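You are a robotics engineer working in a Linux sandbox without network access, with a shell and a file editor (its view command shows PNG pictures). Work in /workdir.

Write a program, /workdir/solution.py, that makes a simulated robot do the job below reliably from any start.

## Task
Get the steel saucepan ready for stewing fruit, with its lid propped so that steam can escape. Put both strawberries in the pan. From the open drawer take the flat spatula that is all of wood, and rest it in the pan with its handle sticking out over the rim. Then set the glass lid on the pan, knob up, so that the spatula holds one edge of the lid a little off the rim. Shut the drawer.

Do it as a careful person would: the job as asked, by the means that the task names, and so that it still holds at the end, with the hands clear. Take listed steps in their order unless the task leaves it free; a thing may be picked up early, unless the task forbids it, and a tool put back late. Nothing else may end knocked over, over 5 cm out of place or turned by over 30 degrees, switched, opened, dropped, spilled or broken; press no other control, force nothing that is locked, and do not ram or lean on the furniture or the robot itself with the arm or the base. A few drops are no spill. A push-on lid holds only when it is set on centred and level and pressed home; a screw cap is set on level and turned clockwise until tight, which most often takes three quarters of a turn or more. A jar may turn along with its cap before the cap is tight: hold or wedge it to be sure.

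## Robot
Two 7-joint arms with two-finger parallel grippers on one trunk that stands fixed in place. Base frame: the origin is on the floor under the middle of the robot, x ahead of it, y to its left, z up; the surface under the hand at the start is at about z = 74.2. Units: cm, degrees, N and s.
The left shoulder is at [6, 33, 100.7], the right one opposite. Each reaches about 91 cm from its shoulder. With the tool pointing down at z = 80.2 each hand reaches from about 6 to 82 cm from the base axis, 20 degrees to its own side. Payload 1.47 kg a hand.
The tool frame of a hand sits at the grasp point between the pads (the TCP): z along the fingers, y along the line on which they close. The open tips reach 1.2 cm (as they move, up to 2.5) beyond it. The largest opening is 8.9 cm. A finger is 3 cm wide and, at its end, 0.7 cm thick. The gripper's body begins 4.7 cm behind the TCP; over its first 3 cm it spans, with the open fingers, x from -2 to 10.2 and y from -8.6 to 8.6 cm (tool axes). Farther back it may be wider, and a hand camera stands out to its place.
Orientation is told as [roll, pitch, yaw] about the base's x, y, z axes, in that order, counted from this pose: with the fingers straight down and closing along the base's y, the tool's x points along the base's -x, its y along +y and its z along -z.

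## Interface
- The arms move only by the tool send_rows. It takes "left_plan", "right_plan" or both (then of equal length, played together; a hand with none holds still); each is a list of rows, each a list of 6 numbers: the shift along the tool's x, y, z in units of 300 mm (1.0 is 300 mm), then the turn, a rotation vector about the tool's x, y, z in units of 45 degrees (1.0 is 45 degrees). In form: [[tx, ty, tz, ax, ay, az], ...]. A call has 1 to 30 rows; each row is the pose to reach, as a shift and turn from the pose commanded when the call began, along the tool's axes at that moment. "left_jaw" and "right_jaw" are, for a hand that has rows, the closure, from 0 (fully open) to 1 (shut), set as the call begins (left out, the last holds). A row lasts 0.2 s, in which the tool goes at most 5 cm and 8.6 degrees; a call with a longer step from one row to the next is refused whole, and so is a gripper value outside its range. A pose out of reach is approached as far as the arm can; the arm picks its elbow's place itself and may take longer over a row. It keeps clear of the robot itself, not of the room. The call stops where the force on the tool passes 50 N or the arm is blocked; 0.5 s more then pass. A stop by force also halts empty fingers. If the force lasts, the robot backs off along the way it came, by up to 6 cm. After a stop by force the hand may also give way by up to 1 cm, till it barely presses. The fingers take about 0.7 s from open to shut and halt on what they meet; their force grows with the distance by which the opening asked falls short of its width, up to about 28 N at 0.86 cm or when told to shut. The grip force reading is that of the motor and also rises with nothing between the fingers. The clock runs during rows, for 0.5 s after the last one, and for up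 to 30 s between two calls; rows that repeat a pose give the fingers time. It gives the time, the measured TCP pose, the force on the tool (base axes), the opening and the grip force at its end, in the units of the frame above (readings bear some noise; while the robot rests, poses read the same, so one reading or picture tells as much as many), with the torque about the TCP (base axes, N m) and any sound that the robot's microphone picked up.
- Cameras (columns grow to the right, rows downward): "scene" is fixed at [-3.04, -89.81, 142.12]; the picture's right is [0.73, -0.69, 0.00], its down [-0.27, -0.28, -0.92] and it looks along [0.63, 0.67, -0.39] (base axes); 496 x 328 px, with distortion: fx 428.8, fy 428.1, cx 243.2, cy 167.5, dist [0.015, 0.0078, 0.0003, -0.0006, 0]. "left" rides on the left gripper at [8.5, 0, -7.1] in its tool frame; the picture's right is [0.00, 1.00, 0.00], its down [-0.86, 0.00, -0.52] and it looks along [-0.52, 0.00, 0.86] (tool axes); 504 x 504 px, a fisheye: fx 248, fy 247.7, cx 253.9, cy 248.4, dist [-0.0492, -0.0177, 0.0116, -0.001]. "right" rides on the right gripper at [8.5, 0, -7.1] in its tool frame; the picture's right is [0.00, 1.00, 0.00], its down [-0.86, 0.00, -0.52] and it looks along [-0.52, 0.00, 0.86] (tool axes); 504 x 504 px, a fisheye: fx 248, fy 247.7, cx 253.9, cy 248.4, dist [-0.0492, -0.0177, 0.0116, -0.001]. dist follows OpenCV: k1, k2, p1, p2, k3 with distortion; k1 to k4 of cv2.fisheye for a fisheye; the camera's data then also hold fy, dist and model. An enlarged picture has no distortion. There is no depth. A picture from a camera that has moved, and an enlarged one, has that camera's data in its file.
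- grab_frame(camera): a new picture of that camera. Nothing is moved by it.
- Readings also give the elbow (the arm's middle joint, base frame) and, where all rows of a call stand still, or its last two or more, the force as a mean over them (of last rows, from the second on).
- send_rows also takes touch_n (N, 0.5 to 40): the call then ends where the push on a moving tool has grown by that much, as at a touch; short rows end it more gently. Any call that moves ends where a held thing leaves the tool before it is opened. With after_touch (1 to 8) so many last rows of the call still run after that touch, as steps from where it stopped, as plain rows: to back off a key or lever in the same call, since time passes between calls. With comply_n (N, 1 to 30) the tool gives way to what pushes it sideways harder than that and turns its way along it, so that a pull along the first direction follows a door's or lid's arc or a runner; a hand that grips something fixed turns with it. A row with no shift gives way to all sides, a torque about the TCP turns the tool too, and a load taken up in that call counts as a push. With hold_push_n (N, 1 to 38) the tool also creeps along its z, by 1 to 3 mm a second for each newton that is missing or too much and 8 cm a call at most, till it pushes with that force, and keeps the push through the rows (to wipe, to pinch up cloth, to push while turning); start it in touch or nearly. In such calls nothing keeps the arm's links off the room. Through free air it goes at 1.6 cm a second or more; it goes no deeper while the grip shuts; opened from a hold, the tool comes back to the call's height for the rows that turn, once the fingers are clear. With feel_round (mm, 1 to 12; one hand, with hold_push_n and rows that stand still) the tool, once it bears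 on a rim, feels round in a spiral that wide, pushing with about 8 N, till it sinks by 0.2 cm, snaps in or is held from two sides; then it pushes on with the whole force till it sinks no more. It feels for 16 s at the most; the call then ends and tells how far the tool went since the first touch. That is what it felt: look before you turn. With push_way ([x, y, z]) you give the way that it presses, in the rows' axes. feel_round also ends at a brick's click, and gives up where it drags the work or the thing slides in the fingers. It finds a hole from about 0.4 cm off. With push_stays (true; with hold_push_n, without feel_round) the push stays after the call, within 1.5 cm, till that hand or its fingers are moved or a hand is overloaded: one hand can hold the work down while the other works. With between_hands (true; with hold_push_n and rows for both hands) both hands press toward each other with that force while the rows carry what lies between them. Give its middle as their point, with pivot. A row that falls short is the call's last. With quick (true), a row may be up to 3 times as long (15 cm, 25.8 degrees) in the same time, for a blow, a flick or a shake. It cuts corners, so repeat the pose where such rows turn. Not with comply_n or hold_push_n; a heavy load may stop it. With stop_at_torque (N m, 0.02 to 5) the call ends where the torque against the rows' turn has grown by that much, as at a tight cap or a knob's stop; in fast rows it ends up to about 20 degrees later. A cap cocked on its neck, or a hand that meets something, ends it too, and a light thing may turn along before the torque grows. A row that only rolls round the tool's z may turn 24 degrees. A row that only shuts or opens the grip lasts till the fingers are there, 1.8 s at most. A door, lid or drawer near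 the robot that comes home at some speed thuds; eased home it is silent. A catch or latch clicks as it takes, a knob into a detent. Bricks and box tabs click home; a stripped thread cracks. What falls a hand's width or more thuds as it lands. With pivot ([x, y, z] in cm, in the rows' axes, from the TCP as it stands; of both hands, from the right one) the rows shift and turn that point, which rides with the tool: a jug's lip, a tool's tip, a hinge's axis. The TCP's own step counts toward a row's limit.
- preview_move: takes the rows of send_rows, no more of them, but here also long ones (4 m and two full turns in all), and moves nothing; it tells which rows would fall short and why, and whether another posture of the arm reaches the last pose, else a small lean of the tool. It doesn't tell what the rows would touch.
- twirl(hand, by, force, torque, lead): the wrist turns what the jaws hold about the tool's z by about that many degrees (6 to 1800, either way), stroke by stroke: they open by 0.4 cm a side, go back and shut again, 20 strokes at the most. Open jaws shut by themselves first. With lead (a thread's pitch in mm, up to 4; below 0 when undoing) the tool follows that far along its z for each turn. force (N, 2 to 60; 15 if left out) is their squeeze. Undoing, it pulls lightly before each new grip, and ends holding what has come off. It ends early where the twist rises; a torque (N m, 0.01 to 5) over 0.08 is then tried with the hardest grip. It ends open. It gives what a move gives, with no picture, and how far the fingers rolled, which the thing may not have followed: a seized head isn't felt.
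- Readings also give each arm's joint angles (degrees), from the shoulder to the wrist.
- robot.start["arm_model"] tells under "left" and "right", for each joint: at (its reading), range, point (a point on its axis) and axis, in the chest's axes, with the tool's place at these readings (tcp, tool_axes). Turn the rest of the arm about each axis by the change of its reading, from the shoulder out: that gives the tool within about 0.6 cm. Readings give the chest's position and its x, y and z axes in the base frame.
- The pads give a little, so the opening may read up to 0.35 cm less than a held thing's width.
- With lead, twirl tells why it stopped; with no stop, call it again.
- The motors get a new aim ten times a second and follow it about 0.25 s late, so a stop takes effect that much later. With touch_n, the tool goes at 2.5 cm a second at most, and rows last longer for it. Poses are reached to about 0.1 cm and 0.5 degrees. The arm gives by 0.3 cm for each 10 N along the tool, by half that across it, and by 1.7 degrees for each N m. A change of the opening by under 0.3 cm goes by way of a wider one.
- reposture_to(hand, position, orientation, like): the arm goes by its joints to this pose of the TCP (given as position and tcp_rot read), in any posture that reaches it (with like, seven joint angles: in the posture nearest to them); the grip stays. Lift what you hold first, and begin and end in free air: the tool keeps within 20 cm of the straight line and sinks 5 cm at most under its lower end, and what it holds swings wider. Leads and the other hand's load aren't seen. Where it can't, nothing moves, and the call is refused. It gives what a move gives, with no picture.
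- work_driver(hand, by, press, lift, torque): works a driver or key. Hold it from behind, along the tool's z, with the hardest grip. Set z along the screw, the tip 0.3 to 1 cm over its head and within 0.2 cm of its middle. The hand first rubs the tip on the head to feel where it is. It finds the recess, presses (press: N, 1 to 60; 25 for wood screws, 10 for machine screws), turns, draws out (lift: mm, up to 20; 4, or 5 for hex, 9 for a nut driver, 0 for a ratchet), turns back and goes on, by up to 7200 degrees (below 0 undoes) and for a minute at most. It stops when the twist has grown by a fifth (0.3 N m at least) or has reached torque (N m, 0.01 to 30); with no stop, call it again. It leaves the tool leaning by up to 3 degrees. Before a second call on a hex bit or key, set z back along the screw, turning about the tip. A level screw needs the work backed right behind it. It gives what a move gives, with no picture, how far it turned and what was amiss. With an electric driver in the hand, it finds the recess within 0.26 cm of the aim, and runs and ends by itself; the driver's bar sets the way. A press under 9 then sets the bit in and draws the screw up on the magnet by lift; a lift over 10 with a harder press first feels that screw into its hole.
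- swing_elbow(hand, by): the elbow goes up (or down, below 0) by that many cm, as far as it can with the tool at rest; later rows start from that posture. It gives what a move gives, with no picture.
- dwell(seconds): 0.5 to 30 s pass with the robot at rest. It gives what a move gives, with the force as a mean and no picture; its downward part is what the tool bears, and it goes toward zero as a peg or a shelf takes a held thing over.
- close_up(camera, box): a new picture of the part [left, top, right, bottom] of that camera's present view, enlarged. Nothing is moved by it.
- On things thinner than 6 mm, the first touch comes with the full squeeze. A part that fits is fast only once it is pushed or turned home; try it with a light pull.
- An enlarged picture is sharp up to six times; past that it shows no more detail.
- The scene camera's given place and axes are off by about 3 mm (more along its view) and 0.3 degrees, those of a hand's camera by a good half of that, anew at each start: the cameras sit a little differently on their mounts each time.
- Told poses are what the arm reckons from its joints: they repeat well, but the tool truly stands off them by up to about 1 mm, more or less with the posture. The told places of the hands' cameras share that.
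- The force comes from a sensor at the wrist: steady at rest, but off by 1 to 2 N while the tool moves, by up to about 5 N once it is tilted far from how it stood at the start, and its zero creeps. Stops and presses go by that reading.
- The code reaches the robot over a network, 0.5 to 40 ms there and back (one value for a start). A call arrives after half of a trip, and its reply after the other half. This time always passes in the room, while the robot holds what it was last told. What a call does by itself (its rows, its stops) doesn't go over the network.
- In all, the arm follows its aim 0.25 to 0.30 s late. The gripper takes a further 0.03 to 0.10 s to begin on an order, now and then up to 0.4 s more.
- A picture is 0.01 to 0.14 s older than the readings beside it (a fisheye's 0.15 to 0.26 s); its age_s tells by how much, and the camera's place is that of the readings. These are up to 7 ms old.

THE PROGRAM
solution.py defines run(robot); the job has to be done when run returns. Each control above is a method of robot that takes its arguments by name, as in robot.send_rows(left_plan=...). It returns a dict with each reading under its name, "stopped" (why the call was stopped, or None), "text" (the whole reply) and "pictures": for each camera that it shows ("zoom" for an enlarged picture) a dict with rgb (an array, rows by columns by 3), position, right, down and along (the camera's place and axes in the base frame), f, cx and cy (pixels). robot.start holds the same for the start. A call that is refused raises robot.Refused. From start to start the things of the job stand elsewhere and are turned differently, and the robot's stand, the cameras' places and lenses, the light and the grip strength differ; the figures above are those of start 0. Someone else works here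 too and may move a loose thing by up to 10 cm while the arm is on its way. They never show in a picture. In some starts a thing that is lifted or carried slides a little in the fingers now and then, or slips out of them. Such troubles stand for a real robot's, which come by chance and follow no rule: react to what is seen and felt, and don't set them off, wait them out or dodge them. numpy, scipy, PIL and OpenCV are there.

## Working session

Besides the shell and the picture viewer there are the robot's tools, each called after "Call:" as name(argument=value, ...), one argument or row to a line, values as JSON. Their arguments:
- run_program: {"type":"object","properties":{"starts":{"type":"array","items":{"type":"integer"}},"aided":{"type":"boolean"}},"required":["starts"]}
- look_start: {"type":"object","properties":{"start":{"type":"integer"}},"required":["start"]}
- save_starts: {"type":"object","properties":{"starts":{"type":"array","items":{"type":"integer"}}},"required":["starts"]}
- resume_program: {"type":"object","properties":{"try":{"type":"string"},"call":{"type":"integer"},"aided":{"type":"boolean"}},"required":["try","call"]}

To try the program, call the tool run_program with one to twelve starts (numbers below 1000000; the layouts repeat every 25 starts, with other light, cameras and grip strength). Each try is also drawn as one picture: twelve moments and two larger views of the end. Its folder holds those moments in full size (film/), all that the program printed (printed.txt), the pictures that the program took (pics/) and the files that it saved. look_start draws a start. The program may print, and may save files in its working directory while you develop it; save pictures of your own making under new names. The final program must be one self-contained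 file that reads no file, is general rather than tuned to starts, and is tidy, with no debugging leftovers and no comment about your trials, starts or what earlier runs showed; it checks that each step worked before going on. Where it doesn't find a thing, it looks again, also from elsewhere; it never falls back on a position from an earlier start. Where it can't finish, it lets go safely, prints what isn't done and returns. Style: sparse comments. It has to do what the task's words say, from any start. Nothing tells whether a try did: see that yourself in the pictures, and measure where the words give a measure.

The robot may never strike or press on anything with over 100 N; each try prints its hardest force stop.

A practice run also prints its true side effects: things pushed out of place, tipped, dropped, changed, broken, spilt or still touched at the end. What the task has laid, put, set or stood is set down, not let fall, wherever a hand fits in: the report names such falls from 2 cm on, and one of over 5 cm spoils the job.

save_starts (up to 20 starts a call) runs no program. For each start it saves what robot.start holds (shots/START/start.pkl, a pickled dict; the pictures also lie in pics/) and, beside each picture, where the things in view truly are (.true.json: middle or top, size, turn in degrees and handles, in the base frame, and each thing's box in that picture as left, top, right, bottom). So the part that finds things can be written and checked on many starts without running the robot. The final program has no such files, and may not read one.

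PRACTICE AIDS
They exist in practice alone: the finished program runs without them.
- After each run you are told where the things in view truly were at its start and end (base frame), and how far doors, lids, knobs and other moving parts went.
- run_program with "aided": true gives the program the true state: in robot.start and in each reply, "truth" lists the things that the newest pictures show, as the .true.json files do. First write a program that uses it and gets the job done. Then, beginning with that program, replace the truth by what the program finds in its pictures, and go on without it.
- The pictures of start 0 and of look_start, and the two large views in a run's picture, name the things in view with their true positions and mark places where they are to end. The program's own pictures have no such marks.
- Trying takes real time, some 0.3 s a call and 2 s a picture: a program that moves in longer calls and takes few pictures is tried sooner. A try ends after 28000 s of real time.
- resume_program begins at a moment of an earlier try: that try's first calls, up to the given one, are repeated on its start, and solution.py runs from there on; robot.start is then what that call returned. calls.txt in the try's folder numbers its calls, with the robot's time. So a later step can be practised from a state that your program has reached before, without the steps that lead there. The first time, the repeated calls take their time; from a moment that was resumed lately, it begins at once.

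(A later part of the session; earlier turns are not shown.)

```bash
cd /workdir; cat src/e_job.py
```

```text
# ---------------------------------------------------------------- the job

class Job:
    """Each step looks at how things stand, makes one attempt, and raises Trouble unless it sees that it is done."""

    def __init__(self, robot):
        self.robot, self.room = robot, Room()
        self.arms = self.left, self.right = Arm(robot, "left", self.room), Arm(robot, "right", self.room)
        self.left.partner, self.right.partner = self.right, self.left
        self.sweeps = self.relays = 0
        self.spatula_lifted = False
        self.pan_view = None

    def complete(self, step):
        for _ in range(ATTEMPTS):
            try:
                step()
                return True
            except (Trouble, self.robot.Refused) as trouble:
                print(f"{step.__name__}: {trouble}")
                self.recover()
        return False

    def recover(self):
        """Puts back what the hands hold and lifts them clear."""
        for arm in self.arms:
            with suppress(Trouble, self.robot.Refused):
                self.lift_clear(arm)
                if arm.load:
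                    first, *rest = arm.load.way_back
                    arm.travel(first)
                    arm.feel(*rest, shift(-0.3 * Z) @ rest[-1], force=2)
                    arm.let_go(arm.width + 1.3)
                    self.lift_clear(arm)

    def lift_clear(self, arm):
        if arm.squeeze > 1 and not arm.load:
            arm.let_go(arm.width + 1.0)
        if self.room.front is not None and arm.clearance(arm.aim[None], arm.points())[0] < 3:
            arm.withdraw()

    # ------------------------------------------------------------ looking round

    def sweep(self):
        """Views of the whole counter and drawer from high above them, each time from other places."""
        ahead, aside = ((0, 0), (6, -7), (-5, 7))[self.sweeps % 3]
        self.sweeps += 1
        views = []
        if self.room.front is not None:
            for arm in self.arms:
                arm.park()
        for arm in self.arms:
            for x, y, lean in ((43, 14, 32), (56, 42, 30)):
                arm.move(tool_pose(vec(x + ahead, (y + aside) * arm.side, COUNTER_TOP + 30), 0, lean), width=0.5)
                views.append(arm.look())
            arm.move(arm.parking_pose())
        return views

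    def survey(self):
        room = self.room
        first_views = []
        if self.sweeps == 0:
            first_views = [arm.look() for arm in self.arms]
            for arm in sorted(self.arms, key=lambda arm: -arm.side * arm.aim[1, 3]):
                arm.move(shift(vec(40, 36 * arm.side, COUNTER_TOP + 31) - place_of(arm.aim)) @ arm.aim)
            for arm in self.arms:
                arm.face_forward()
        views = self.sweep()
        room.edge = needed(find_counter_edge(first_views + views), "the counter is not in sight")
        room.front, room.end = needed(find_drawer(first_views + views, room.edge), "the drawer is not in sight")
        room.clutter = Clutter(views, room)
        room.lid = needed(find_flat_lid(views, counter_grid(room, 0.7)), "the lid is not in sight")
        pan = needed(find_pan(views, counter_grid(room, 0.7)), "the pan is not in sight")
        room.pan, room.pan_handle = pan, needed(find_pan_handle(views, pan), "the pan's handle is not in sight")
        room.berries = find_all_berries(views, room)

    def relocate_pan(self, arm, view):
        """Finds the pan anew, if need be from elsewhere. Gives how far it is from where it was thought to be."""
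        room, views = self.room, []
        pan = find_pan([view], level_grid(room.pan, 1.4, 0.7))
        for swing in (40, -40, 0):
            if pan is None or len(views) < 2 and norm(pan - room.pan) > 1.3:
                views.append(arm.look_down_on(room.pan, swing))
                pan = find_pan(views, level_grid(room.pan, 14, 0.7))
        moved = needed(pan, "the pan is not in sight") - room.pan
        if norm(moved) > 1.3:
            room.pan_handle = needed(find_pan_handle(views, pan), "the pan's handle is not in sight")
            room.berries = [berry + moved * room.in_pan(berry) for berry in room.berries]
        room.pan = pan
        return norm(moved)

    # ------------------------------------------------------------ strawberries

    def put_berries_in(self):
        room = self.room
        for _ in range(3 * BERRY_COUNT):
            if len(room.berries) < BERRY_COUNT:
                arm = min(self.arms, key=lambda arm: norm(room.pan - arm.shoulder))
                views = self.sweep() + [arm.look_down_on(room.pan)]
                self.relocate_pan(arm, views[-1])
                room.berries = find_all_berries(views, room)
                if len(room.berries) < BERRY_COUNT:
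                    raise Trouble("a strawberry is not in sight")
            loose = [berry for berry in room.berries if not room.in_pan(berry)]
            if not loose:
                return
            self.move_berry(min(loose, key=lambda berry: norm(berry - self.left.shoulder)))
        raise Trouble("the strawberries do not stay in the pan")

    def move_berry(self, berry):
        """Puts it in the pan, or within reach of the other arm if that one gets deeper into the pan."""
        room = self.room
        others = [other for other in room.berries if other is not berry]
        arm = min(self.arms, key=lambda arm: norm(berry - arm.shoulder))
        arm.partner.park()
        view, room.berries = arm.look_down_on(berry), others
        berry, axis = needed(self.berry_near(view, berry), "the strawberry is gone")
        spatula_side = self.right.bearing(room.pan) + 180
        grips = {arm: plan_berry_grasp(arm, berry, axis)[2] for arm in self.arms}
        takers = [arm for arm in self.arms if grips[arm] < max(POOR_GRIP, grips[arm.partner])]
        releases = {arm: plan_berry_release(arm, 1.3 * Z, 3.9, spatula_side) for arm in self.arms}
        falls = {arm: max(release[1], 1.5) + 0.45 * (arm not in takers) + norm(berry - arm.shoulder) / 1000
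                 for arm, release in releases.items() if release}
        if not takers or not falls:
            raise Trouble("a strawberry or the pan is out of reach")
        putter = min(falls, key=falls.get)
        arm = putter if putter in takers else putter.partner
        with room.assuming(berries=others + [berry]):
            arm.partner.park()
        held = self.take_berry(arm, berry, axis)
        width = arm.width + 0.8
        way = None if arm is putter or self.relays >= 2 * BERRY_COUNT else plan_berry_relay(arm, held, axis, width)
        if way is None:
            for tolerance in (0.3, 0.7, 1.0, 1.3):
                way, _ = needed(plan_berry_release(arm, held, width, spatula_side), "the pan is out of reach")
                arm.travel(way[-1])
                if self.relocate_pan(arm, arm.look()) < tolerance:
                    break
            else:
                raise Trouble("the pan's place is not certain")
        else:
            self.relays += 1
        self.set_berry_down(arm, way, width)

    def set_berry_down(self, arm, way, width):
        room, spot = self.room, place_of(way[0])
        arm.travel(way[-1])
        if arm.feel(way[1], force=3) and not arm.is_at(way[1], 1.0):
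            raise Trouble("something is in the strawberry's way")
        arm.feel(way[0], force=1.5, speed=1.2)
        arm.let_go(width)
        arm.move(way[-1], speed=8)
        view = arm.look_down_on(room.pan if room.in_pan(spot) else spot)
        if room.in_pan(spot):
            self.relocate_pan(arm, view)
        room.berries = ([middle for middle, _ in find_berries(view, room) if norm((middle - spot)[:2]) < 14]
                        + [other for other in room.berries if norm((other - spot)[:2]) > 14])
        if len(room.berries) != BERRY_COUNT:
            room.berries = []

    def berry_near(self, view, spot):
        """Middle and axis of the loose berry that is nearest to the spot and not accounted for, or None."""
        loose = [(middle, axis) for middle, axis in find_berries(view, self.room)
                 if norm(middle - spot) < 13 and not self.room.in_pan(middle)
                 and all(norm(middle - other) > 2 for other in self.room.berries)]
        return min(loose, key=lambda found: norm(found[0] - spot), default=None)

    def take_berry(self, arm, berry, axis):
        """Gives the berry's place in the tool frame."""
        room = self.room
        for leeway in (1.0, 1.2, 1.4, 1.7, 2.0, 2.0):
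            pose, width, _ = plan_berry_grasp(arm, berry, axis)
            hover = backed_off(needed(pose, "no grip on the strawberry"), [7], 0.8)[0]
            with room.assuming(berries=room.berries + [berry]):
                arm.travel(hover, width)
            found = self.berry_near(arm.look(), berry)
            if found and norm(found[0] - berry) < 1.2 and abs(sin(found[1] - axis)) <= leeway ** 2 / 4:
                berry, pose = found[0], shift(found[0] - berry) @ pose
                arm.feel(*backed_off(pose, (5, 0), 0.8), force=2.5)
                found = self.berry_near(arm.look(), berry)
                if found and norm(found[0] - berry) < leeway and arm.is_at(pose, 0.5) and arm.pinch(4.3, 2.2):
                    held = apply(inverse(arm.aim), berry[None])[0]
                    arm.load = Load(held + 1.7 * np.array([X, -X, Z]), arm.width, backed_off(arm.aim, (4, 0), 0.8))
                    arm.back_off(4, 0.8)
                    return held
                arm.grip(width)
                arm.move(backed_off(pose, [7], 0.8)[0], speed=8)
                found = None
            berry, axis = found or needed(self.berry_near(arm.look_down_on(berry), berry), "the strawberry is gone")
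        raise Trouble("the strawberry could not be gripped")

    # ------------------------------------------------------------ spatula

    def watch_pan(self):
        """The left hand's view of the pan, from the side of the right hand's work."""
        pan = self.room.pan
        self.left.aim_camera(pan + 9 * Z, self.right.bearing(pan) + 90, 33, 25)
        return self.left.look()

    def check_load(self, outline, points, grip):
        """Looks at the right hand's load over the pan. Gives the grip as it is now."""
        arm = self.right
        views = without_bright_colours([arm.look(), self.left.look()])
        if not pan_looks_the_same(self.pan_view, views[1], self.room.pan):
            raise Trouble("the pan has been moved")
        grip = find_grip(views, outline, arm.pose, grip)
        arm.load.points = apply(inverse(grip), points)
        return grip

    def look_for_spatula(self, spot, fallen):
        """One view serves while it lies flat; after a fall it takes three."""
        room, arm = self.room, self.right
        height = COUNTER_TOP if spot[0] > room.edge and spot[2] > COUNTER_UNDERSIDE else DRAWER_FLOOR
        views = []
        for side in (0, 1, -1) if fallen else (0,):
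            if height == COUNTER_TOP:
                views.append(arm.look_down_on(spot, 90 * side))
            else:
                place = vec(room.edge - 17 + 5 * abs(side), spot[1] + 8 * side, COUNTER_TOP + 10 + 4 * fallen)
                arm.travel(tool_pose(place, 0, 12 - 12 * abs(side)), 2.6)
                views.append(arm.look())
        flat = find_flat_spatula(views, room, spot, height)
        stray = find_stray_spatula(views, spot, height) if fallen else None
        return flat if stray is None or flat is not None and alike(flat, stray, 1.2, 3) else stray

    def locate_spatula(self, near, fallen):
        """Looks where it was last, then along the drawer and along the counter."""
        room = self.room
        spots = [vec(room.edge + depth, room.end + beside, COUNTER_TOP)
                 for depth, beside in ((-9, 13), (-9, 33), (-9, 53), (12, 13), (12, -12), (12, 38))]
        if near is not None:
            spots = [near] + sorted(spots, key=lambda spot: norm((spot - near)[:2]))
        for spot in spots:
            with suppress(Trouble):
                return needed(self.look_for_spatula(spot, fallen), "not there")
        raise Trouble("the spatula is not in sight")

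    def spatula_rests(self):
        room, arm = self.room, self.right
        views = [arm.look_down_on(room.pan, 40), self.watch_pan()]
        self.relocate_pan(arm, views[0])
        room.spatula, self.pan_view = find_resting_spatula(views, room.pan), views[1]
        return room.spatula is not None

    def rest_spatula(self):
        room, arm = self.room, self.right
        fallen = self.spatula_lifted
        if fallen and self.spatula_rests():
            return
        self.pan_view = self.watch_pan()
        spatula = self.locate_spatula(arm.load_left_at if fallen else None, fallen)
        for _ in range(3):
            grip = self.take_spatula(spatula, fallen)
            way, cost = plan_spatula_rest(arm, grip)
            if cost < 10 or way is not None and surface_under(spatula) == COUNTER_TOP:
                break
            self.lay_spatula_down(grip)
            spatula, fallen = self.locate_spatula(arm.load_left_at, False), False
        else:
            raise Trouble("no grip on the spatula reaches the pan")
        for _ in range(4):
            arm.travel(way[-1])
            before, grip = grip, self.check_load(spatula_outline(0.45), spatula_points(), grip)
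            if alike(before, grip, 0.7, 2):
                break
            way = needed(plan_spatula_rest(arm, grip)[0], "the spatula no longer reaches the pan")
        arm.travel(way[-1])
        arm.move(way[2], speed=7)
        arm.feel(way[1], shift(-1.5 * Z) @ way[0], force=1.5, speed=1.5)
        if not arm.is_at(way[0], 3.0, 10):
            raise Trouble("something is in the spatula's way")
        arm.let_go(3.0)
        room.spatula = arm.aim @ inverse(grip)
        arm.withdraw()
        if not self.spatula_rests():
            raise Trouble("the spatula does not rest in the pan")

    def take_spatula(self, spatula, fallen):
        """Gives the tool's pose in the spatula's frame."""
        for _ in range(6):
            grip = plan_spatula_grasp(self.right, spatula)
            if grip is None:
                self.slide_spatula(spatula)
            elif (gripped := self.close_on_spatula(spatula, grip)) is not None:
                return self.lift_spatula(gripped)
            spatula = self.locate_spatula(place_of(spatula @ shift(SPATULA_LENGTH / 2 * X)), fallen)
        raise Trouble("the spatula could not be gripped")

    def close_on_spatula(self, spatula, grip):
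        """Gives the pose in which it is gripped, or None if it is not where it was seen."""
        room, arm = self.room, self.right

        def sighting():
            now = find_spatula_again(arm.look(), room, spatula)
            return now if now is not None and alike(now @ grip, spatula @ grip, 1.2, 4) else None

        with room.assuming(spatula=spatula):
            arm.travel(backed_off(spatula @ grip, [7], 0.6)[0], 2.6)
        spatula = sighting()
        if spatula is None:
            return None
        deepest, near, high, hover = backed_off(spatula @ grip, (-0.6, 1.2, 5, 7), 0.6)
        if not arm.feel(high, near, force=2.5) and arm.feel(deepest, force=2.5, speed=1.2):
            arm.move(shift(0.08 * Z) @ arm.aim)
        if arm.is_at(spatula @ grip, 0.75) and sighting() is not None:
            arm.grip(0, 2)
            if 0.8 < arm.width < 2.2:
                return spatula
            arm.grip(2.6)
        arm.move(hover, speed=8)
        return None

    def lift_spatula(self, spatula):
        arm = self.right
        grip = inverse(spatula) @ arm.aim
        if surface_under(spatula) == DRAWER_FLOOR:
            way = needed(plan_drawer_exit(arm, arm.aim, grip), "no way out of the drawer")
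        else:
            way = list(backed_off(arm.aim, [4], 0.3))
        arm.load = Load(apply(inverse(grip), spatula_points()), arm.width, way[::-1] + [arm.aim])
        self.spatula_lifted = True
        arm.move(*way, speed=9)
        return grip

    def slide_spatula(self, spatula):
        """Draws it, under the shut fingertips, away from the drawer's wall and out from under the counter."""
        arm = self.right
        if surface_under(spatula) != DRAWER_FLOOR or not lies_flat(spatula):
            raise Trouble("no grip on the spatula")
        pose, by = needed(plan_spatula_slide(arm, spatula), "the spatula is out of reach")
        above = shift(12 * Z) @ pose
        arm.travel(above, 0.5)
        arm.feel(shift(1.2 * Z) @ pose, force=2.5)
        if arm.feel(shift(-0.7 * Z) @ pose, force=2.5, speed=1.5) and arm.is_at(pose, 0.5):
            arm.send([arm.aim] * 4 + list(interpolate([arm.aim, shift(by) @ arm.aim], 0.4, 2)), hold_push_n=5)
            arm.aim = arm.pose
        arm.move(shift((above[2, 3] - arm.aim[2, 3]) * Z) @ arm.aim, speed=10)

    def lay_spatula_down(self, grip):
        arm = self.right
        pose = needed(plan_spatula_regrip(arm, grip), "no room to change the grip on the spatula")
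        arm.travel(shift(4 * Z) @ pose)
        arm.feel(shift(-0.6 * Z) @ pose, force=2, speed=1.8)
        arm.let_go(2.8)
        arm.back_off(6, 0.5)

    # ------------------------------------------------------------ lid

    def lid_target(self):
        room = self.room
        shaft = apply(room.spatula, vec(np.arange(10, SPATULA_LENGTH, 0.2), 0, 0)) - room.pan
        return propped_lid(room.pan, azimuth_of(shaft[abs(norm(shaft[:, :2]) - PAN_INNER).argmin()]))

    def lid_is_propped(self):
        room, target = self.room, self.lid_target()
        with room.assuming(lid=target):
            views = [self.right.look_down_on(room.pan, 40), self.watch_pan()]
        room.lid, spatula = find_raised_lid(views, target), find_resting_spatula(views, room.pan)
        if room.lid is None or spatula is None:
            return False
        room.spatula = spatula
        return alike(room.lid, self.lid_target(), 1.3, 7)

    def locate_lid(self, near):
        room, arm = self.room, self.right
        for spot in (near, room.pan, near - 20 * Y):
            views = [arm.look_down_on(spot, swing) for swing in (0, 90, -90)]
            lid = find_flat_lid(views, level_grid(spot, 32, 0.7))
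            if lid is not None or (lid := find_stray_lid(views, spot)) is not None:
                return lid
        return needed(find_flat_lid(self.sweep(), counter_grid(room, 0.7)), "the lid is not in sight")

    def prop_lid(self):
        room, arm = self.room, self.right
        if room.lid is None:
            if self.lid_is_propped():
                return
            room.lid = self.locate_lid(arm.load_left_at)
            if not room.in_pan(place_of(room.lid)):
                room.spatula = None
        if room.spatula is None:
            self.rest_spatula()
        grip = self.take_lid()
        for _ in range(4):
            way = needed(plan_lid_rest(arm, grip, self.lid_target()), "the lid does not reach the pan")
            arm.travel(way[-1])
            before, grip = grip, self.check_load(lid_outline(0.25, 60), lid_points(), grip)
            if alike(before, grip, 0.3, 2):
                break
        arm.feel(way[1], shift(-1.5 * Z) @ way[0], force=2.5, speed=1.5)
        if not arm.is_at(way[0], 2.0):
            raise Trouble("something is in the lid's way")
        arm.let_go(6.0)
        room.lid = arm.aim @ inverse(grip)
        arm.withdraw()
        if not self.lid_is_propped():
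            raise Trouble("the lid does not lie as it should")

    def take_lid(self):
        """Gives the tool's pose in the lid's frame."""
        room, arm = self.room, self.right

        def lid_stays(tolerance):
            if room.lid[2, 3] == COUNTER_TOP:
                seen = find_flat_lid([arm.look()], level_grid(place_of(room.lid), 1.4, 0.7))
            else:
                seen = find_raised_lid([arm.look(), self.left.look()], room.lid)
            if seen is None or not alike(seen @ grip, room.lid @ grip, tolerance, 8):
                return False
            room.lid = seen
            return True

        for _ in range(4):
            lid = room.lid
            with room.assuming(lid=None):
                grip = needed(plan_lid_grasp(arm, lid, self.lid_target()), "no grip on the lid")
            arm.travel(backed_off(room.lid @ grip, [7], 0.7)[0], 6.5)
            if lid_stays(1.2):
                high, pose, hover = backed_off(room.lid @ grip, (5, 0, 7), 0.7)
                arm.feel(high, pose, force=3)
                if arm.is_at(pose, 0.5) and lid_stays(0.7):
                    arm.grip(0, 2)
                    if abs(arm.width - 2 * KNOB_RADIUS) < 0.5:
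                        grip, room.lid = inverse(room.lid) @ pose, None
                        grip = grip @ shift(apply(inverse(grip), KNOB_HEIGHT * Z[None])[0] * Y)
                        arm.load = Load(apply(inverse(grip), lid_points()), arm.width, backed_off(pose, (3, 0), 0))
                        arm.back_off(3, 0)
                        return grip
                    arm.grip(6.5)
                arm.move(hover, speed=8)
            room.lid = self.locate_lid(place_of(room.lid))
        raise Trouble("the lid could not be gripped")

    # ------------------------------------------------------------ drawer

    def shut_drawer(self):
        room, arm = self.room, self.right
        y = np.clip(arm.shoulder[1] + 30, room.end + 10, room.end + DRAWER_WIDTH - 10)
        shut = room.edge + FRONT_SETBACK

        def fingertips_at(x):
            tips = vec(x, y, DRAWER_FRONT_TOP - 3.5)
            nearness = np.interp(x, (shut - 32, shut - 10), (0, 1))
            return tool_pose(tips, 0.5 * (1 - nearness) * arm.bearing(tips), 12 + 43 * nearness) @ shift(-2.5 * Z)

        self.left.park()
        start = fingertips_at(room.front - 4.5)
        arm.travel(backed_off(start, [7], 0.3)[0], 0.5)
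        if arm.feel(start, force=5):
            raise Trouble("the hand met something in front of the drawer")
        if not arm.feel(*map(fingertips_at, np.linspace(room.front - 4, shut - 3, 8)), force=15):
            arm.feel(fingertips_at(shut + 1), force=5, speed=1.2)
        room.front = apply(arm.pose, hand_parts(0.5)[0])[:, 0].max()
        arm.back_off(8, 1)
        if room.front < shut - 1.0:
            raise Trouble("the drawer stopped short")


def run(robot):
    job = Job(robot)
    steps = [(job.survey, "finding the things"), (job.put_berries_in, "both strawberries in the pan"),
             (job.rest_spatula, "spatula resting in the pan"), (job.prop_lid, "lid propped on the spatula"),
             (job.shut_drawer, "drawer shut")]
    while steps and job.complete(steps[0][0]):
        steps.pop(0)
    if job.room.front is not None:
        for arm in job.arms:
            with suppress(Trouble, robot.Refused):
                arm.park()
    print("Not done: " + "; ".join(name for _, name in steps) if steps else "Done.")
```

```bash
cd /workdir; cat src/b_vision.py
```

```text
# ---------------------------------------------------------------- sight

LIGHTER, MORE_RED_LIGHT = np.array([(0, 1, 0), (1, 0, 0)], float)
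REDDER, YELLOWER, WARMER = np.array([(1, -1, 0), (0, 1, -1), (1, 0, -1)], float)
WOODIER = YELLOWER / 0.08


class View:
    """A hand camera's picture as the logarithms of its colours, NaN where it shows nothing of use."""

    def __init__(self, picture, hand):
        self.place = np.array(picture["position"], float)
        self.axes = np.array([picture["right"], picture["down"], picture["along"]], float)
        self.focal, self.centre = vec(picture["f"], picture["fy"]), vec(picture["cx"], picture["cy"])
        self.lens = np.append(picture["dist"][::-1], 1)
        self.colour = np.log(cv2.GaussianBlur(np.float32(picture["rgb"]), (0, 0), 0.8) + 8)

        flat = (vec(*np.indices(self.colour.shape[:2])[::-1]) - self.centre) / self.focal
        angles = np.linspace(0, 1.6, 200)
        angle = np.interp(norm(flat), self.bend(angles), angles)[..., None]
        self.rays = np.concatenate([unit(flat) * np.sin(angle), np.cos(angle)], axis=-1) @ self.axes

        hidden = np.uint8(norm(flat * self.focal) > 0.48 * len(flat))
        for part in hand:
            cv2.fillConvexPoly(hidden, cv2.convexHull(np.int32(self.project(part))), 1)
        self.colour[hidden > 0] = np.nan
        self.redness, self.yellowness = (np.nan_to_num(tint - np.nanmedian(tint))
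                                         for tint in (self.colour @ REDDER, self.colour @ YELLOWER))

    def bend(self, angle):
        return angle * np.polyval(self.lens, angle ** 2)

    def project(self, points):
        local = (points - self.place) @ self.axes.T
        aside = np.hypot(local[..., 0], local[..., 1]) + 1e-9
        scale = self.bend(np.minimum(np.arctan2(aside, local[..., 2]), 1.6)) / aside
        return local[..., :2] * scale[..., None] * self.focal + self.centre

    def meet(self, height, rays=None):
        """Where the rays, by default those of all pixels, pass through a height below the camera."""
        rays = self.rays if rays is None else rays
        return self.place + rays * min(height - self.place[2], 0) / np.minimum(rays[..., 2:], -1e-3)

    def sample(self, points):
        pixels = np.float32(self.project(points)).reshape(len(points), -1, 2)
        found = cv2.remap(self.colour, pixels, None, cv2.INTER_LINEAR, borderValue=(np.nan,) * 3)
        return found.reshape(points.shape)

    def without(self, mask):
        view = copy(self)
        view.colour = np.where(ndimage.binary_dilation(mask, iterations=3)[..., None], np.float32("nan"), self.colour)
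        return view


class Outline:
    """A thing's look: pairs of points of which the first outdoes the second in some shade of colour."""

    def __init__(self, *groups):
        self.pairs = np.vstack([np.stack([more, less], axis=1) for more, less, _ in groups])
        self.shades = np.vstack([np.tile(shade, (len(more), 1)) for more, _, shade in groups])

    def match(self, views, poses, least_seen=0.6):
        """From -1 to 1 for each pose; about 0 where the thing is not, and less where little of it is in view."""
        scores = []
        for first in range(0, len(poses), 500):
            points = apply(poses[first:first + 500], self.pairs.reshape(-1, 3))
            colours = [view.sample(points) for view in views]
            steps = np.hstack([dot(colour[:, ::2] - colour[:, 1::2], self.shades) for colour in colours])
            seen = np.maximum(np.isfinite(steps).sum(axis=1), least_seen * len(self.pairs))
            scores.append(np.nansum(self.agreement(steps), axis=1) / seen)
        return np.concatenate(scores)

    @staticmethod
    def agreement(steps):
        return steps / (1 + abs(steps))

    def best(self, views, poses, least_seen=0.6):
        scores = self.match(views, poses, least_seen)
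        return poses[scores.argmax()], scores.max()

    def refine(self, views, pose_from, spread, least_seen=0.6):
        """Best of the poses that pose_from makes of values around zero, by the cross-entropy method."""
        random = np.random.default_rng(0)
        mean, scatter = np.zeros(len(spread)), np.diag(np.square(spread))
        for _ in range(4 + 2 * len(spread)):
            values = random.multivariate_normal(mean, scatter, 50 * len(spread))
            order = np.argsort(0.005 * norm(values / spread) - self.match(views, pose_from(*values.T), least_seen))
            best = values[order[:len(order) // 8]]
            mean, scatter = best.mean(axis=0), 0.2 * scatter + 0.8 * np.cov(best.T)
        return self.best(views, pose_from(*mean[:, None]), least_seen)


def step_across(points, toward, shade):
    return points + toward, points - toward, shade


def ring_step(radius, height, reach, shade, count=48):
    return ring(radius + reach, height, count), ring(radius - reach, height, count), shade


def level_grid(near, reach, step):
    steps = np.arange(-reach, reach + step / 2, step)
    return shift(vec(*grid(near[0] + steps, near[1] + steps), COUNTER_TOP))


def counter_grid(room, step):
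    return shift(vec(*grid(room.edge + np.arange(3, 42, step), np.arange(-72, 72, step)), COUNTER_TOP))


def find_counter_edge(views):
    x, y = np.arange(35, 80, 0.1)[:, None], np.arange(-75, 76, 1.5)
    steps = []
    for view in views:
        over_it = x < view.place[0]
        skyline = vec(x + 0.45 * over_it, y, np.where(over_it, COUNTER_TOP, COUNTER_UNDERSIDE))
        steps.append((view.sample(skyline + 0.3 * X) - view.sample(skyline - 0.3 * X)) @ LIGHTER / 0.15)
    steps = np.hstack(steps)
    scores = np.nansum(Outline.agreement(steps), axis=1) / np.maximum(np.isfinite(steps).sum(axis=1), 2 * len(y))
    DBG.append(scores.max())
    return x[scores.argmax(), 0] if scores.max() > 0.25 else None


def find_drawer(views, edge):
    """x of the open drawer's front and y of that front's right end, or None."""
    x, y = np.arange(edge - 16, edge - 2, 1.0), np.arange(6, DRAWER_WIDTH - 5, 2.0)
    walls = Outline(*[step_across(vec(x, middle + side * 0.6, DRAWER_WALL_TOP), -0.3 * side * Y, (LIGHTER - REDDER) / 0.2)
                      for middle in (3.5, DRAWER_WIDTH - 3.5) for side in (-1, 1)])
    board = Outline(step_across(vec(0, y, DRAWER_FRONT_TOP), 0.3 * X, REDDER / 0.1),
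                    (vec(2.7, y, DRAWER_WALL_TOP), vec(1.0, y, DRAWER_FRONT_TOP), -REDDER / 0.1))
    at_end, walls_score = walls.best(views, shift(vec(0, np.arange(-70, -5, 0.1), 0)))
    corner, board_score = board.best(views, shift(vec(np.arange(edge - 45, edge - 15, 0.1), 0, 0)) @ at_end, 1.5)
    DBG.extend([walls_score, board_score])
    return tuple(corner[:2, 3]) if min(walls_score, board_score) > 0.15 else None


def find_round_thing(views, spots, rough, fine):
    """Best upright pose at or near one of the spots, and how well the rough and the fine outline match there."""
    scores, found = rough.match(views, spots, min(1.5, 0.6 * len(views))), []
    for _ in range(3):
        spot, rough_score = spots[scores.argmax()], scores.max()
        if rough_score > -1:
            pose, score = fine.best(views, level_grid(place_of(spot), 1.2, 0.1))
            found.append((pose, rough_score, score))
            scores[norm(place_of(spots - spot)) < 6] = -1
    DBG.extend(v for f in found for v in f[1:])
    return max(found, key=lambda match: match[1] + 2 * match[2])


def find_pan(views, spots):
    """Middle of the pan's foot, at or near one of the spots, or None."""
    rim = RIM_TOP - COUNTER_TOP - 0.1
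    rough = Outline(ring_step(PAN_OUTER, rim, 0.6, MORE_RED_LIGHT / 0.25, 24),
                    (ring(1.5, rim, 12), ring(7.6, rim, 12), LIGHTER / 0.2),
                    *[(ring(10, rim, 12), ring(radius, rim, 12), WARMER / 0.1) for radius in (3, 7)])
    fine = Outline(ring_step(PAN_OUTER - 0.12, rim, 0.25, (MORE_RED_LIGHT + WARMER) / 0.5, 72))
    pose, rough_score, score = find_round_thing(without_bright_colours(views), spots, rough, fine)
    return place_of(pose) if rough_score + 3 * score > 0.85 else None


def pan_looks_the_same(before, now, pan):
    rim = [pan + ring(PAN_OUTER + side * 0.5, RIM_TOP - COUNTER_TOP, 72) for side in (1, -1)]
    a, b = (np.nan_to_num(Outline.agreement((view.sample(rim[0]) - view.sample(rim[1])) / 0.3)) for view in (before, now))
    DBG.append(np.sum(a * b) / np.sqrt(np.sum(a * a) * np.sum(b * b)))
    return np.sum(a * b) > 0.55 * np.sqrt(np.sum(a * a) * np.sum(b * b))


def find_pan_handle(views, pan):
    along = np.arange(11.5, PAN_HANDLE_END - 0.5, 0.5)
    middle = vec(along, 0, np.interp(along, (10, PAN_HANDLE_END), (7.8, 9.2)))
    bar = Outline(*[(middle + side * 1.8 * Y, middle + side * 0.4 * Y, (WARMER + 0.3 * LIGHTER) / 0.2) for side in (-1, 1)])
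    pose, score = bar.best(views, shift(pan) @ turn(Z, np.arange(0, 360, 1.0)))
    DBG.append(score)
    return azimuth_of(pose[:3, 0]) if score > 0.3 else None


def knob_step(reach, count):
    return ring_step(KNOB_RADIUS, KNOB_HEIGHT, reach, MORE_RED_LIGHT / 0.6, count)


def lid_outline(reach, count):
    """The knob is dark, and the steel band is greyer than what lies outside it."""
    return Outline(knob_step(reach, 2 * count // 3),
                   ring_step(LID_RADIUS, LID_BAND_HEIGHT, reach, (WARMER + 0.6 * MORE_RED_LIGHT) / 0.35, count))


def find_flat_lid(views, spots):
    """Pose of the lid where it lies knob up on the counter, at or near one of the spots, or None."""
    pose, rough_score, score = find_round_thing(views, spots, lid_outline(0.5, 24), lid_outline(0.16, 60))
    return pose if rough_score + 2 * score > 0.72 else None


def find_raised_lid(views, expected):
    """Pose of the lid, in whatever tilt, near where it is expected, or None. It takes two views."""
    knob, pose = shift(KNOB_HEIGHT * Z), expected

    def changed(x, y, z, roll, pitch):
        return pose @ knob @ shift(vec(x, y, z)) @ turn(X, roll) @ turn(Y, pitch) @ inverse(knob)

    for reach, spread in ((0.5, (0.7, 0.7, 0.5, 4, 4)), (0.25, (0.25, 0.25, 0.25, 2, 2))):
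        pose, score = lid_outline(reach, 60).refine(views, changed, spread, 1.3)
    _, knob_score = Outline(knob_step(0.3, 32)).best(views, pose[None], 1.3)
    DBG.extend([score, knob_score])
    return pose if min(score, knob_score) > 0.19 else None


def find_stray_lid(views, near):
    """Pose of the lid however it has come to lie, as long as its knob shows, or None."""
    knob = shift(KNOB_HEIGHT * Z)
    spots = (level_grid(near, 18, 0.8)[:, None] @ shift(vec(0, 0, np.arange(-1, 13)))).reshape(-1, 4, 4)
    azimuth, tilt = grid(np.arange(0, 360, 15), np.arange(2, 66, 5))
    tilts = knob @ turn(heading(azimuth), tilt) @ inverse(knob)
    likely = spots[np.argsort(-Outline(knob_step(0.6, 12)).match(views, spots, len(views)))[:120]]
    pose, _ = lid_outline(0.6, 24).best(views, (likely[:, None] @ tilts).reshape(-1, 4, 4), len(views))
    return find_raised_lid(views, pose)


def spatula_edge(along, side, reach):
    half = np.interp(along, *SPATULA_OUTLINE)
    return step_across(vec(along, side * half, 0), reach * unit(vec(np.gradient(half, along), -side, 0)), WOODIER)


def spatula_outline(reach, sides=(-1, 1)):
    along = np.concatenate([np.arange(0.7, 8, 0.7), np.arange(8.5, SPATULA_LENGTH, 1.0)])
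    return Outline(*[spatula_edge(along, side, reach) for side in sides],
                   step_across(vec(0, np.linspace(-1.5, 1.5, 5), 0), 1.5 * reach * X, WOODIER),
                   step_across(vec(SPATULA_LENGTH, np.linspace(-0.3, 0.3, 5), 0), -1.5 * reach * X, WOODIER))


def without_bright_colours(views):
    return [view.without((view.redness > 0.45) | (view.yellowness > 0.65)) for view in views]


def on_surface(view, room, height):
    """The view cut down to the counter's top or the drawer's inside, whichever is at that height."""
    top, sill, wall = (view.meet(z) for z in (COUNTER_TOP, COUNTER_UNDERSIDE, DRAWER_WALL_TOP))
    if height == COUNTER_TOP:
        return view.without(top[..., 0] < room.edge + 0.5)
    return view.without((np.maximum(top, sill)[..., 0] > room.edge) | (wall[..., 0] > room.edge + 4)
                        | (sill[..., 0] < room.front + FRONT_THICKNESS)
                        | (abs(wall[..., 1] - room.end - DRAWER_WIDTH / 2) > DRAWER_WIDTH / 2 - 4))


def wooden_lines(views, near, level):
    """Poses, with x along the line, of whatever looks like a wooden shaft."""
    cell = 0.3
    x, y = (middle + np.arange(-28, 28, cell) for middle in near[:2])
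    layers = np.float32([view.sample(vec(x[:, None], y, level)) @ WOODIER for view in views])
    seen = np.maximum(np.isfinite(layers).sum(axis=0), 1)
    lines = [(0, 0, 0, 0)]
    for azimuth in np.arange(0, 180, 3.0):
        across = np.rint(heading(azimuth + 90)[:2] * 1.15 / cell).astype(int)
        ridge = layers - np.maximum(np.roll(layers, across, (1, 2)), np.roll(layers, -across, (1, 2)))
        stroke = np.zeros((41, 41))
        stroke[tuple(np.int32(20.5 + np.arange(-20, 21)[:, None] * heading(azimuth)[:2]).T)] = 1
        strength = cv2.filter2D(np.nansum(Outline.agreement(ridge), axis=0) / seen, -1, stroke / stroke.sum())
        peaks = np.argwhere((strength == cv2.dilate(strength, np.ones((15, 15)))) & (strength > 0.15))
        lines += [(strength[i, j], x[i], y[j], azimuth) for i, j in peaks]
    _, x, y, azimuth = np.transpose(sorted(lines)[-40:])
    return shift(vec(x, y, level)) @ turn(Z, azimuth)


def spatulas_along(lines):
    flip, along = grid((0, 180), np.arange(9, 28, 0.75))
    return (lines[:, None] @ turn(Z, flip) @ shift(vec(-along, 0, 0))).reshape(-1, 4, 4)


def fit_spatula(views, pose, least_seen, freedoms=3):
    """Best pose near the given one and its score; three freedoms keep it in its own plane, five do not."""
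    def changed(along, beside, angle, above=0.0, slope=0.0):
        return pose @ shift(vec(20 + along, beside, above)) @ turn(Z, angle) @ turn(Y, slope) @ shift(-20 * X)

    for reach, spread in ((0.5, (0.8, 0.3, 1.5, 0.6, 3)), (0.25, (0.3, 0.1, 0.5, 0.2, 1))):
        pose, _ = spatula_outline(reach).refine(views, changed, spread[:freedoms], least_seen)
    return spatula_outline(0.5).best(views, pose[None], least_seen)


def find_flat_spatula(views, room, near, height, expected=None):
    """Pose of the spatula where it lies in the drawer or on the counter, or None."""
    views = [on_surface(view, room, height) for view in without_bright_colours(views)]
    least_seen = 0.5 if expected is None else 0.25
    guesses = spatulas_along(wooden_lines(views, near, height + SHAFT_RADIUS))
    pose, score = fit_spatula(views, spatula_outline(0.5).best(views, guesses, 0.5)[0], least_seen)
    DBG.append(score)
    if expected is not None:
        unmoved, unmoved_score = fit_spatula(views, expected, least_seen)
        DBG.append(unmoved_score)
        if unmoved_score > score - 0.07:
            pose, score = unmoved, unmoved_score
    return pose if score > 0.4 else None


def find_stray_spatula(views, near, height):
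    """Pose of the spatula however it has come to lie, up to a hand's length above that height, or None."""
    views, camera = without_bright_colours(views), views[0].place
    lines = wooden_lines(views[:1], near, height + 5)[:, None]
    level, swing = grid(height + np.arange(0.5, 15, 0.8), np.arange(-48, 49, 4))
    sight, flat = place_of(lines) - camera, lines[..., :3, 0]
    along = cos(swing)[:, None] * flat + sin(swing)[:, None] * unit(sight - dot(sight, flat)[..., None] * flat)
    shafts = (shift(camera + sight * (level[:, None] - camera[2]) / sight[..., 2:]).reshape(-1, 4, 4)
              @ turn(Z, azimuth_of(along).ravel()) @ turn(Y, -np.degrees(np.arcsin(along[..., 2])).ravel()))
    edges = [Outline(spatula_edge(np.arange(10, 23, 2), side, 0.5)) for side in (-1, 1)]
    scores = np.min([edge.match(views, shafts @ shift(-16 * X), len(views)) for edge in edges], axis=0)
    guesses = spatulas_along(shafts[np.argsort(-scores)[:300]])
    scores = np.min([spatula_outline(0.5, [side]).match(views, guesses, len(views)) for side in (-1, 1)], axis=0)
    scores -= abs(ends_of(guesses)[..., 2].min(axis=1) - height - 5) > 7
    pose, score = fit_spatula(views, guesses[scores.argmax()], 0.8 * len(views), freedoms=5)
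    DBG.append(score)
    return pose if score > 0.35 else None


def find_spatula_again(view, room, expected):
    if lies_flat(expected):
        return find_flat_spatula([view], room, ends_of(expected).mean(axis=0), surface_under(expected), expected)
    pose, score = fit_spatula(without_bright_colours([view]), expected, 0.25)
    DBG.append(score)
    return pose if score > 0.3 else None


def find_resting_spatula(views, pan):
    """Pose of the spatula with its blade in the pan and its shaft on the rim, or None."""
    views, outline = without_bright_colours(views), spatula_outline(0.45)
    guesses = vec(*grid(np.arange(0, 360, 3), (4, 6, 7.5), np.arange(-15, 16, 5), (0, 2.5)))
    guess = guesses[outline.match(views, resting_spatula(pan, *guesses.T)).argmax()]
    pose, score = outline.refine(views, lambda *change: resting_spatula(pan, *(guess[:, None] + change)), (2, 0.8, 3, 1))
    DBG.append(score)
    return pose if score > 0.3 else None


def find_grip(views, outline, tool, grip):
    """The tool's pose in the frame of a held thing that may have slid or turned between the pads."""
    pads = shift(1.5 * Z)
    before = outline.match(views, (tool @ inverse(grip))[None])[0]
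    pose, score = outline.refine(views, lambda x, z, angle: tool @ pads @ shift(vec(x, 0, z)) @ turn(Y, angle)
                                 @ inverse(grip @ pads), (1.0, 0.4, 6))
    DBG.extend([before, score])
    return inverse(pose) @ tool if score > max(0.25, before + 0.08) else grip


def find_berries(view, room):
    """Middle of each strawberry on the counter or in the pan, and the azimuth in which its tip points."""
    height = COUNTER_TOP + BERRY_RADIUS
    mirrored = 0.22 * (norm((view.meet(RIM_TOP) - room.pan)[..., :2]) < PAN_OUTER)
    red = ndimage.binary_opening(view.redness > 0.5 + mirrored, iterations=2)
    red = ndimage.binary_fill_holes(ndimage.binary_dilation(red, iterations=8, mask=view.redness > 0.37 + mirrored))
    darkness = np.nanmedian(view.colour[..., 0]) - view.colour[..., 0] + np.clip(-2 * view.redness - 0.2, 0, 0.4)
    leaves = view.rays[ndimage.binary_closing(ndimage.binary_opening(red | (darkness > 0.8)), iterations=2) & ~red]
    labels, _ = ndimage.label(ndimage.binary_closing(red, iterations=3))
    found = []
    for label in np.flatnonzero(np.bincount(labels[labels > 0]) > 12):
        rays = view.rays[labels == label]
        distance = norm(view.meet(height, rays.mean(axis=0)) - view.place)
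        spreads, axes = np.linalg.eigh(np.cov(rays.T * distance))
        lengthwise = (rays - rays.mean(axis=0)) @ axes[:, 2]
        touching_pair = spreads[2] > 1.25 ** 2
        for flesh in (rays[lengthwise < 0], rays[lengthwise >= 0]) if touching_pair else (rays,):
            area = len(flesh) * (distance / view.focal[0]) ** 2
            if not 2.5 < area < 15 or spreads[2] > 2.4 ** 2:
                continue
            ray = np.vstack([flesh, leaves[norm(leaves - flesh.mean(axis=0)) * distance < 2.2]]).mean(axis=0)
            middle = view.meet(height, ray)
            tip = unit((norm(flesh - ray) * distance) ** 12 @ (flesh - ray))
            if room.edge < view.meet(COUNTER_TOP, ray)[0] and middle[0] < room.edge + 42:
                found.append((middle, azimuth_of(view.meet(height, ray + tip / distance) - middle)))
                DBG.append(area)
    return found


def find_all_berries(views, room):
    """The strawberries that most views agree on, each as the nearest view has it."""
    sightings = [(middle, view) for view in views for middle, _ in find_berries(view, room)]
    berries = []
    for middle, view in sorted(sightings, key=lambda sighting: norm(sighting[0] - sighting[1].place)):
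        same = [berry for berry in berries if norm(berry[0] - middle) < 3 and view not in berry[1]]
        if same:
            min(same, key=lambda berry: norm(berry[0] - middle))[1].append(view)
        else:
            berries.append((middle, [view]))
    return [middle for middle, _ in sorted(berries, key=lambda berry: -len(berry[1]))[:BERRY_COUNT]]


class Clutter:
    """Map of the counter: it is bare where two views agree on its pattern."""

    CELL = 0.4

    def __init__(self, views, room):
        self.corner = vec(room.edge - 15, -90)
        x, y = (start + np.arange(0, size, self.CELL) for start, size in zip(self.corner, (65, 180)))
        patterns = []
        for view in views:
            light = ndimage.gaussian_filter(view.sample(vec(x[:, None], y, COUNTER_TOP))[..., 2], 1.0, truncate=2)
            seen, light = np.isfinite(light) & (x[:, None] > room.edge + 1), np.nan_to_num(light)
            background = ndimage.gaussian_filter(light * seen, 3) / (ndimage.gaussian_filter(1.0 * seen, 3) + 1e-6)
            patterns.append(np.clip(light - background, -0.15, 0.15) * seen)
        around = partial(ndimage.gaussian_filter, sigma=1.6 / self.CELL)
        agreement = np.max([around(a * b) / np.sqrt(around(a * a) * around(b * b) + 1e-9)
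                            for a, b in combinations(patterns, 2)], axis=0)
        self.agreement = agreement
        taken = ndimage.binary_opening((agreement < 0.55) & (x[:, None] > room.edge + 1), iterations=3)
        self.distance = ndimage.distance_transform_edt(~taken) * self.CELL

    def at(self, points):
        cells = np.moveaxis((points[..., :2] - self.corner) / self.CELL, -1, 0)
        return ndimage.map_coordinates(self.distance, cells, order=0)


DBG = []
```

```bash
cd /workdir; cat dev/trace.py dev/ed.py dev/tr.sh dev/pr.sh dev/build.sh; cat dev/ev.py dev/off.py
```

```text
# ---- development tracing (not part of the final program)
import pickle as _pickle, time as _time, traceback as _tb, sys as _sys
class _Trace:
    def __init__(s, robot):
        s.t0=_time.time(); s.r=robot; s.start=robot.start; s.Refused=robot.Refused; s.pics=[]; s.f=open('trace.txt','w'); s.n=0
        s.truth=robot.start.get('truth'); s.last={}; s.reply=robot.start
        for c,p in robot.start.get('pictures',{}).items(): s.keep(c,p,robot.start,'start')
    def keep(s,c,p,r,who):
        q=dict(p); q['rgb']=cv2.imencode('.png',p['rgb'])[1]
        st={k:v for k,v in s.reply.items() if k.endswith(('_position','_tcp_rot','_width'))}
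        s.pics.append(dict(n=s.n,cam=c,pic=q,truth=r.get('truth'),state=st,who=who))
    def note(s,*a):
        print(*a,file=s.f,flush=True)
    def __getattr__(s,name):
        fn=getattr(s.r,name)
        def call(**kw):
            who='/'.join(f.name for f in _tb.extract_stack()[:-1] if f.name not in('_run_module_as_main','_run_code','<module>','run','_run','call','send','main','<lambda>','attempt','<listcomp>','follow','complete'))[-60:]
            if s.n>700 or _time.time()-s.t0>1500: raise SystemExit('CAP')
            r=fn(**kw); s.n+=1
            if 'left_position' in r: s.reply=r
            if r.get('truth'): s.truth=r['truth']
            for c,p in r.get('pictures',{}).items(): s.keep(c,p,r,who)
            if name=='preview_move':
                if 'short' in r['text']: s.note(s.n,who,'PREVIEW',r['text'][:200])
            elif name in('send_rows','reposture_to','dwell'):
                h=kw.get('hand') or ('left' if 'left_plan' in kw else 'right')
                ex=[l[:150] for l in r['text'].split('\n') if not l.startswith(('time_s','left_','right_','chest','left joints','right joints','stops so'))]
                s.note(s.n,'t%.0f'%r['time_s'],who,h[0],r[h+'_position'],r[h+'_tcp_rot'],'F',r[h+'_ft_force'],'w',r[h+'_gripper_width'],r[h+'_grip_force'],'j',[int(j) for j in r[h+'_joint angles']],*ex)
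            else: s.note(s.n,who,name,kw.get('camera'))
            for t in r.get('truth') or []:
                if t['name'] in('strawberry','saucepan','saucepan lid','wooden spatula','centre top drawer'):
                    k=t['name']+str(t.get('size',[0,''])[1]); v=np.array(t['centre']+[t.get('yaw',0)/10,t.get('tilt',0)/10])
                    if k not in s.last or abs(v-s.last[k]).max()>0.15:
                        s.last[k]=v; s.note('        TRUE',k,t['centre'],t.get('yaw'),t.get('tilt'))
            return r
        return call
def _show(v):
    if isinstance(v,np.ndarray) and v.shape==(4,4): return '%s az%.0f el%.0f tilt%.0f'%(np.round(v[:3,3],1).tolist(),azimuth_of(v[:3,0]),np.degrees(np.arcsin(v[2,0])),np.degrees(np.arccos(min(1,abs(v[2,2])))))
    if isinstance(v,(list,tuple)): return '('+' '.join(_show(x) for x in v)+')'
    return 'None' if v is None else str(np.round(np.float64(v),1).tolist())
def _wrap(name):
    fn=globals()[name]
    def call(*a,**k):
        DBG.clear(); r=fn(*a,**k)
        v=r@shift(SPATULA_LENGTH/2*X) if 'spatula' in name and r is not None else r
        TR.note('    SEE',name[5:],_show(v),'|',*['%.2f'%d for d in DBG[:6]]); return r
    globals()[name]=call
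for _n in [n for n in globals() if n.startswith('find_') and n!='find_round_thing' or n=='pan_looks_the_same']: _wrap(_n)
_run=run
def run(robot):
    global print, TR
    t=TR=_Trace(robot)
    import builtins, signal
    signal.alarm(1700)
    def print(*a,**k):
        builtins.print(*a,**k)
        if 'file' not in k: builtins.print('PRINT',*a,file=t.f,flush=True)
    try: _run(t)
    except Exception as e:
        print('CRASH',repr(e)[:200],[(f.name,f.lineno) for f in _tb.extract_tb(e.__traceback__)][-5:])
    finally:
        t.note('cpu',_time.process_time()); _pickle.dump(t.pics,open('log.pkl','wb'))
def sub(s,a,b):
    assert a in s,a
    return s.replace(a,b)
def cut(s,a,b,new):
    i=s.index(a); j=s.index(b,i); return s[:i]+new+s[j:]
def rd(n): return open('/workdir/src/'+n+'.py').read()
def wr(n,s): open('/workdir/src/'+n+'.py','w').write(s)
#!/bin/bash
# usage: tr.sh run first last  (compact)
awk -v a=$2 -v b=$3 '/^[0-9]/{n=$1} n>=a&&n<=b' runs/$1/trace.txt | grep -v 'mean_squeeze\|round_thing\|grab_frame' | grep -v 'pinch/grip.* 0\.[012] j' | sed -E 's/ j \[[^]]*\]//; s/; the commanded pose.*//; s/stopped in row ([0-9]+) \((left|right) hand\):/STOP\1/; s/the force on the tool changed by as much as was asked/touch/; s/the held thing left the tool/left-tool/; s/, /,/g; s/^ +/  /; s#/travel/move#/T#; s#/look_at##; s#(t[0-9]+) [^ ]*/([^ /]*/[^ /]*) #\1 \2 #; s/(\.[0-9])[0-9],/\1,/g; s/(\.[0-9])[0-9]\]/\1]/g; s/\] \[(-?[0-9]+)\.[0-9],(-?[0-9]+)\.[0-9],(-?[0-9]+)\.[0-9]\] F/] \1,\2,\3 F/; s/F \[-?[01]\.[0-9],-?[01]\.[0-9],-?[01]\.[0-9]\] //; s/strawberry/sb/; s/wooden spatula5.7/spat/; s/saucepan lid18.0/lid/' | cut -c1-${4:-190}
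#!/bin/bash
for d in /workdir/runs/$1; do awk -v r=$(basename $d) '/^[0-9]/{n=$1} /PRINT/&&!/Done/{print r,n,$0}' $d/trace.txt; done
#!/bin/bash
cd /workdir; cat src/a_geom.py src/b_vision.py src/c_arm.py src/d_plan.py src/e_job.py dev/trace.py > solution.py; python -c "import solution"
import sys,pickle,glob,time,warnings; sys.path.insert(0,'/workdir/dev')
from common import tile,label,save
exec(''.join(open(f'/workdir/src/{f}.py').read() for f in ('a_geom','b_vision')))
np.set_printoptions(precision=2,suppress=True,linewidth=200)
def toolpose(st,n):
    r,p,y=st[n+'_tcp_rot']; return shift(st[n+'_position'])@turn(Z,y)@turn(Y,p)@turn(X,r)@turn(Y,180)
class E_:
    def __init__(s,e,T):
        s.e=e; s.n=e['n']; s.who=e['who'].split('_run_code/')[-1]; s.cam=e['cam']; s.T=T; s.pose=toolpose(e['state'],s.cam); s.width=e['state'][s.cam+'_gripper_width']
        s.room=r=Room()
        if 'centre top drawer' in T:
            d=T['centre top drawer']; c=d['centre']; r.front=c[0]-20.5; r.end=c[1]-39.1; r.edge=c[0]+7.3-30+d['now']
        if 'saucepan' in T:
            p=T['saucepan']; r.pan_handle=p['yaw']; r.pan=vec(*p['centre'][:2],COUNTER_TOP)-8.3*heading(p['yaw'])
    @property
    def rgb(s): return cv2.imdecode(s.e['pic']['rgb'],1)
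    @property
    def view(s):
        if not hasattr(s,'_v'): s._v=View(dict(s.e['pic'],rgb=s.rgb),[apply(s.pose,p) for p in hand_parts(s.width)[:7]])
        return s._v
    def spat(s):
        t=s.T['wooden spatula']; flat=abs(t['centre'][2]-74.8)<.3 or abs(t['centre'][2]-91.6)<.3
        return shift(np.array(t['centre'])-0.05*Z)@turn(Z,t['yaw']+180)@turn(Y,0 if flat else -t['tilt'])@shift(-SPATULA_LENGTH/2*X)
def log(run):
    L=pickle.load(open(f'/workdir/runs/{run}/log.pkl','rb')); key=lambda t:t['name']+(str(t['size'][1]) if t['name']=='strawberry' else '')
    T={}
    for e in L[::-1]:
        for t in e['truth'] or []: T[key(t)]=t
    out=[]
    for e in L:
        T=dict(T)
        for t in e['truth'] or []: T[key(t)]=t
        if e['cam'] in('left','right'): out.append(E_(e,T))
    return out
def runs(pat='*'): return [p.split('/')[-2] for p in sorted(glob.glob(f'/workdir/runs/{pat}/log.pkl'))]
def draw(im,v,P,c=(0,255,0)):
    for u in v.project(P.reshape(-1,3)): cv2.circle(im,(int(u[0]+.5),int(u[1]+.5)),1,c,-1)
    return im
def ortho(v,c,z,h=12,res=0.08):
    a=np.arange(-h,h,res); P=vec(c[0]-a[:,None],c[1]-a[None],z)
    return np.uint8(np.clip(np.nan_to_num(np.exp(v.sample(P))-8),0,255))
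exec(open('/workdir/dev/ev.py').read())
exec(''.join(open(f'/workdir/src/{f}.py').read() for f in ('c_arm','d_plan','e_job')))
from common import load
class FR:
    class Refused(Exception): pass
    def preview_move(s,**k): return {'text':''}
def mkjob(s):
    d,th=load(s); r=FR(); r.start=d; j=Job(r); room=j.room
    T={t['name']+(str(t['size'][1]) if t['name']=='strawberry' else ''):t for t in th}
    c=T['centre top drawer']['centre']; room.front=c[0]-20.7; room.end=c[1]-39.1; room.edge=c[0]+7.4
    p=T['saucepan']; room.pan_handle=p['yaw']; room.pan=vec(*p['centre'][:2],COUNTER_TOP)-8.3*heading(p['yaw'])
    room.lid=shift(vec(*T['saucepan lid']['centre'][:2],COUNTER_TOP)); j.T=T
    t=T['wooden spatula']; j.spat=shift(np.array(t['centre'])-0.05*Z)@turn(Z,t['yaw']+180)@shift(-SPATULA_LENGTH/2*X)
    for a in j.arms:
        a.aim=a.pose=a.parking_pose(); a.width=0.5
        def mv(*poses,a=a,**k): a.aim=a.pose=poses[-1]; a.last=poses
        a.move=mv
    return j
def rpy(p,r): return shift(np.array(p,float))@turn(Z,r[2])@turn(Y,r[1])@turn(X,r[0])@turn(Y,180)
def why(arm,goal,n=8):
    points=arm.points(); ends=np.array([arm.aim,goal]); g=arm.clearance(ends,points); print('ends',g,arm.slack(ends))
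    for route in list(arm.routes(goal))[::4][:n+6]:
        way=interpolate([arm.aim,*route],1.5,5.0); fe=norm(place_of(way)[:,None]-place_of(ends))
        least=np.minimum(1.2,(g-0.4+0.15*fe).min(axis=1)); d=arm.clearance(way,points)-least
        print(place_of(route[0]),place_of(route[-2]) if len(route)>1 else '','slack %.1f'%arm.slack(way).min(),'clear %.1f at %d/%d'%(d.min(),d.argmin(),len(d)))
```

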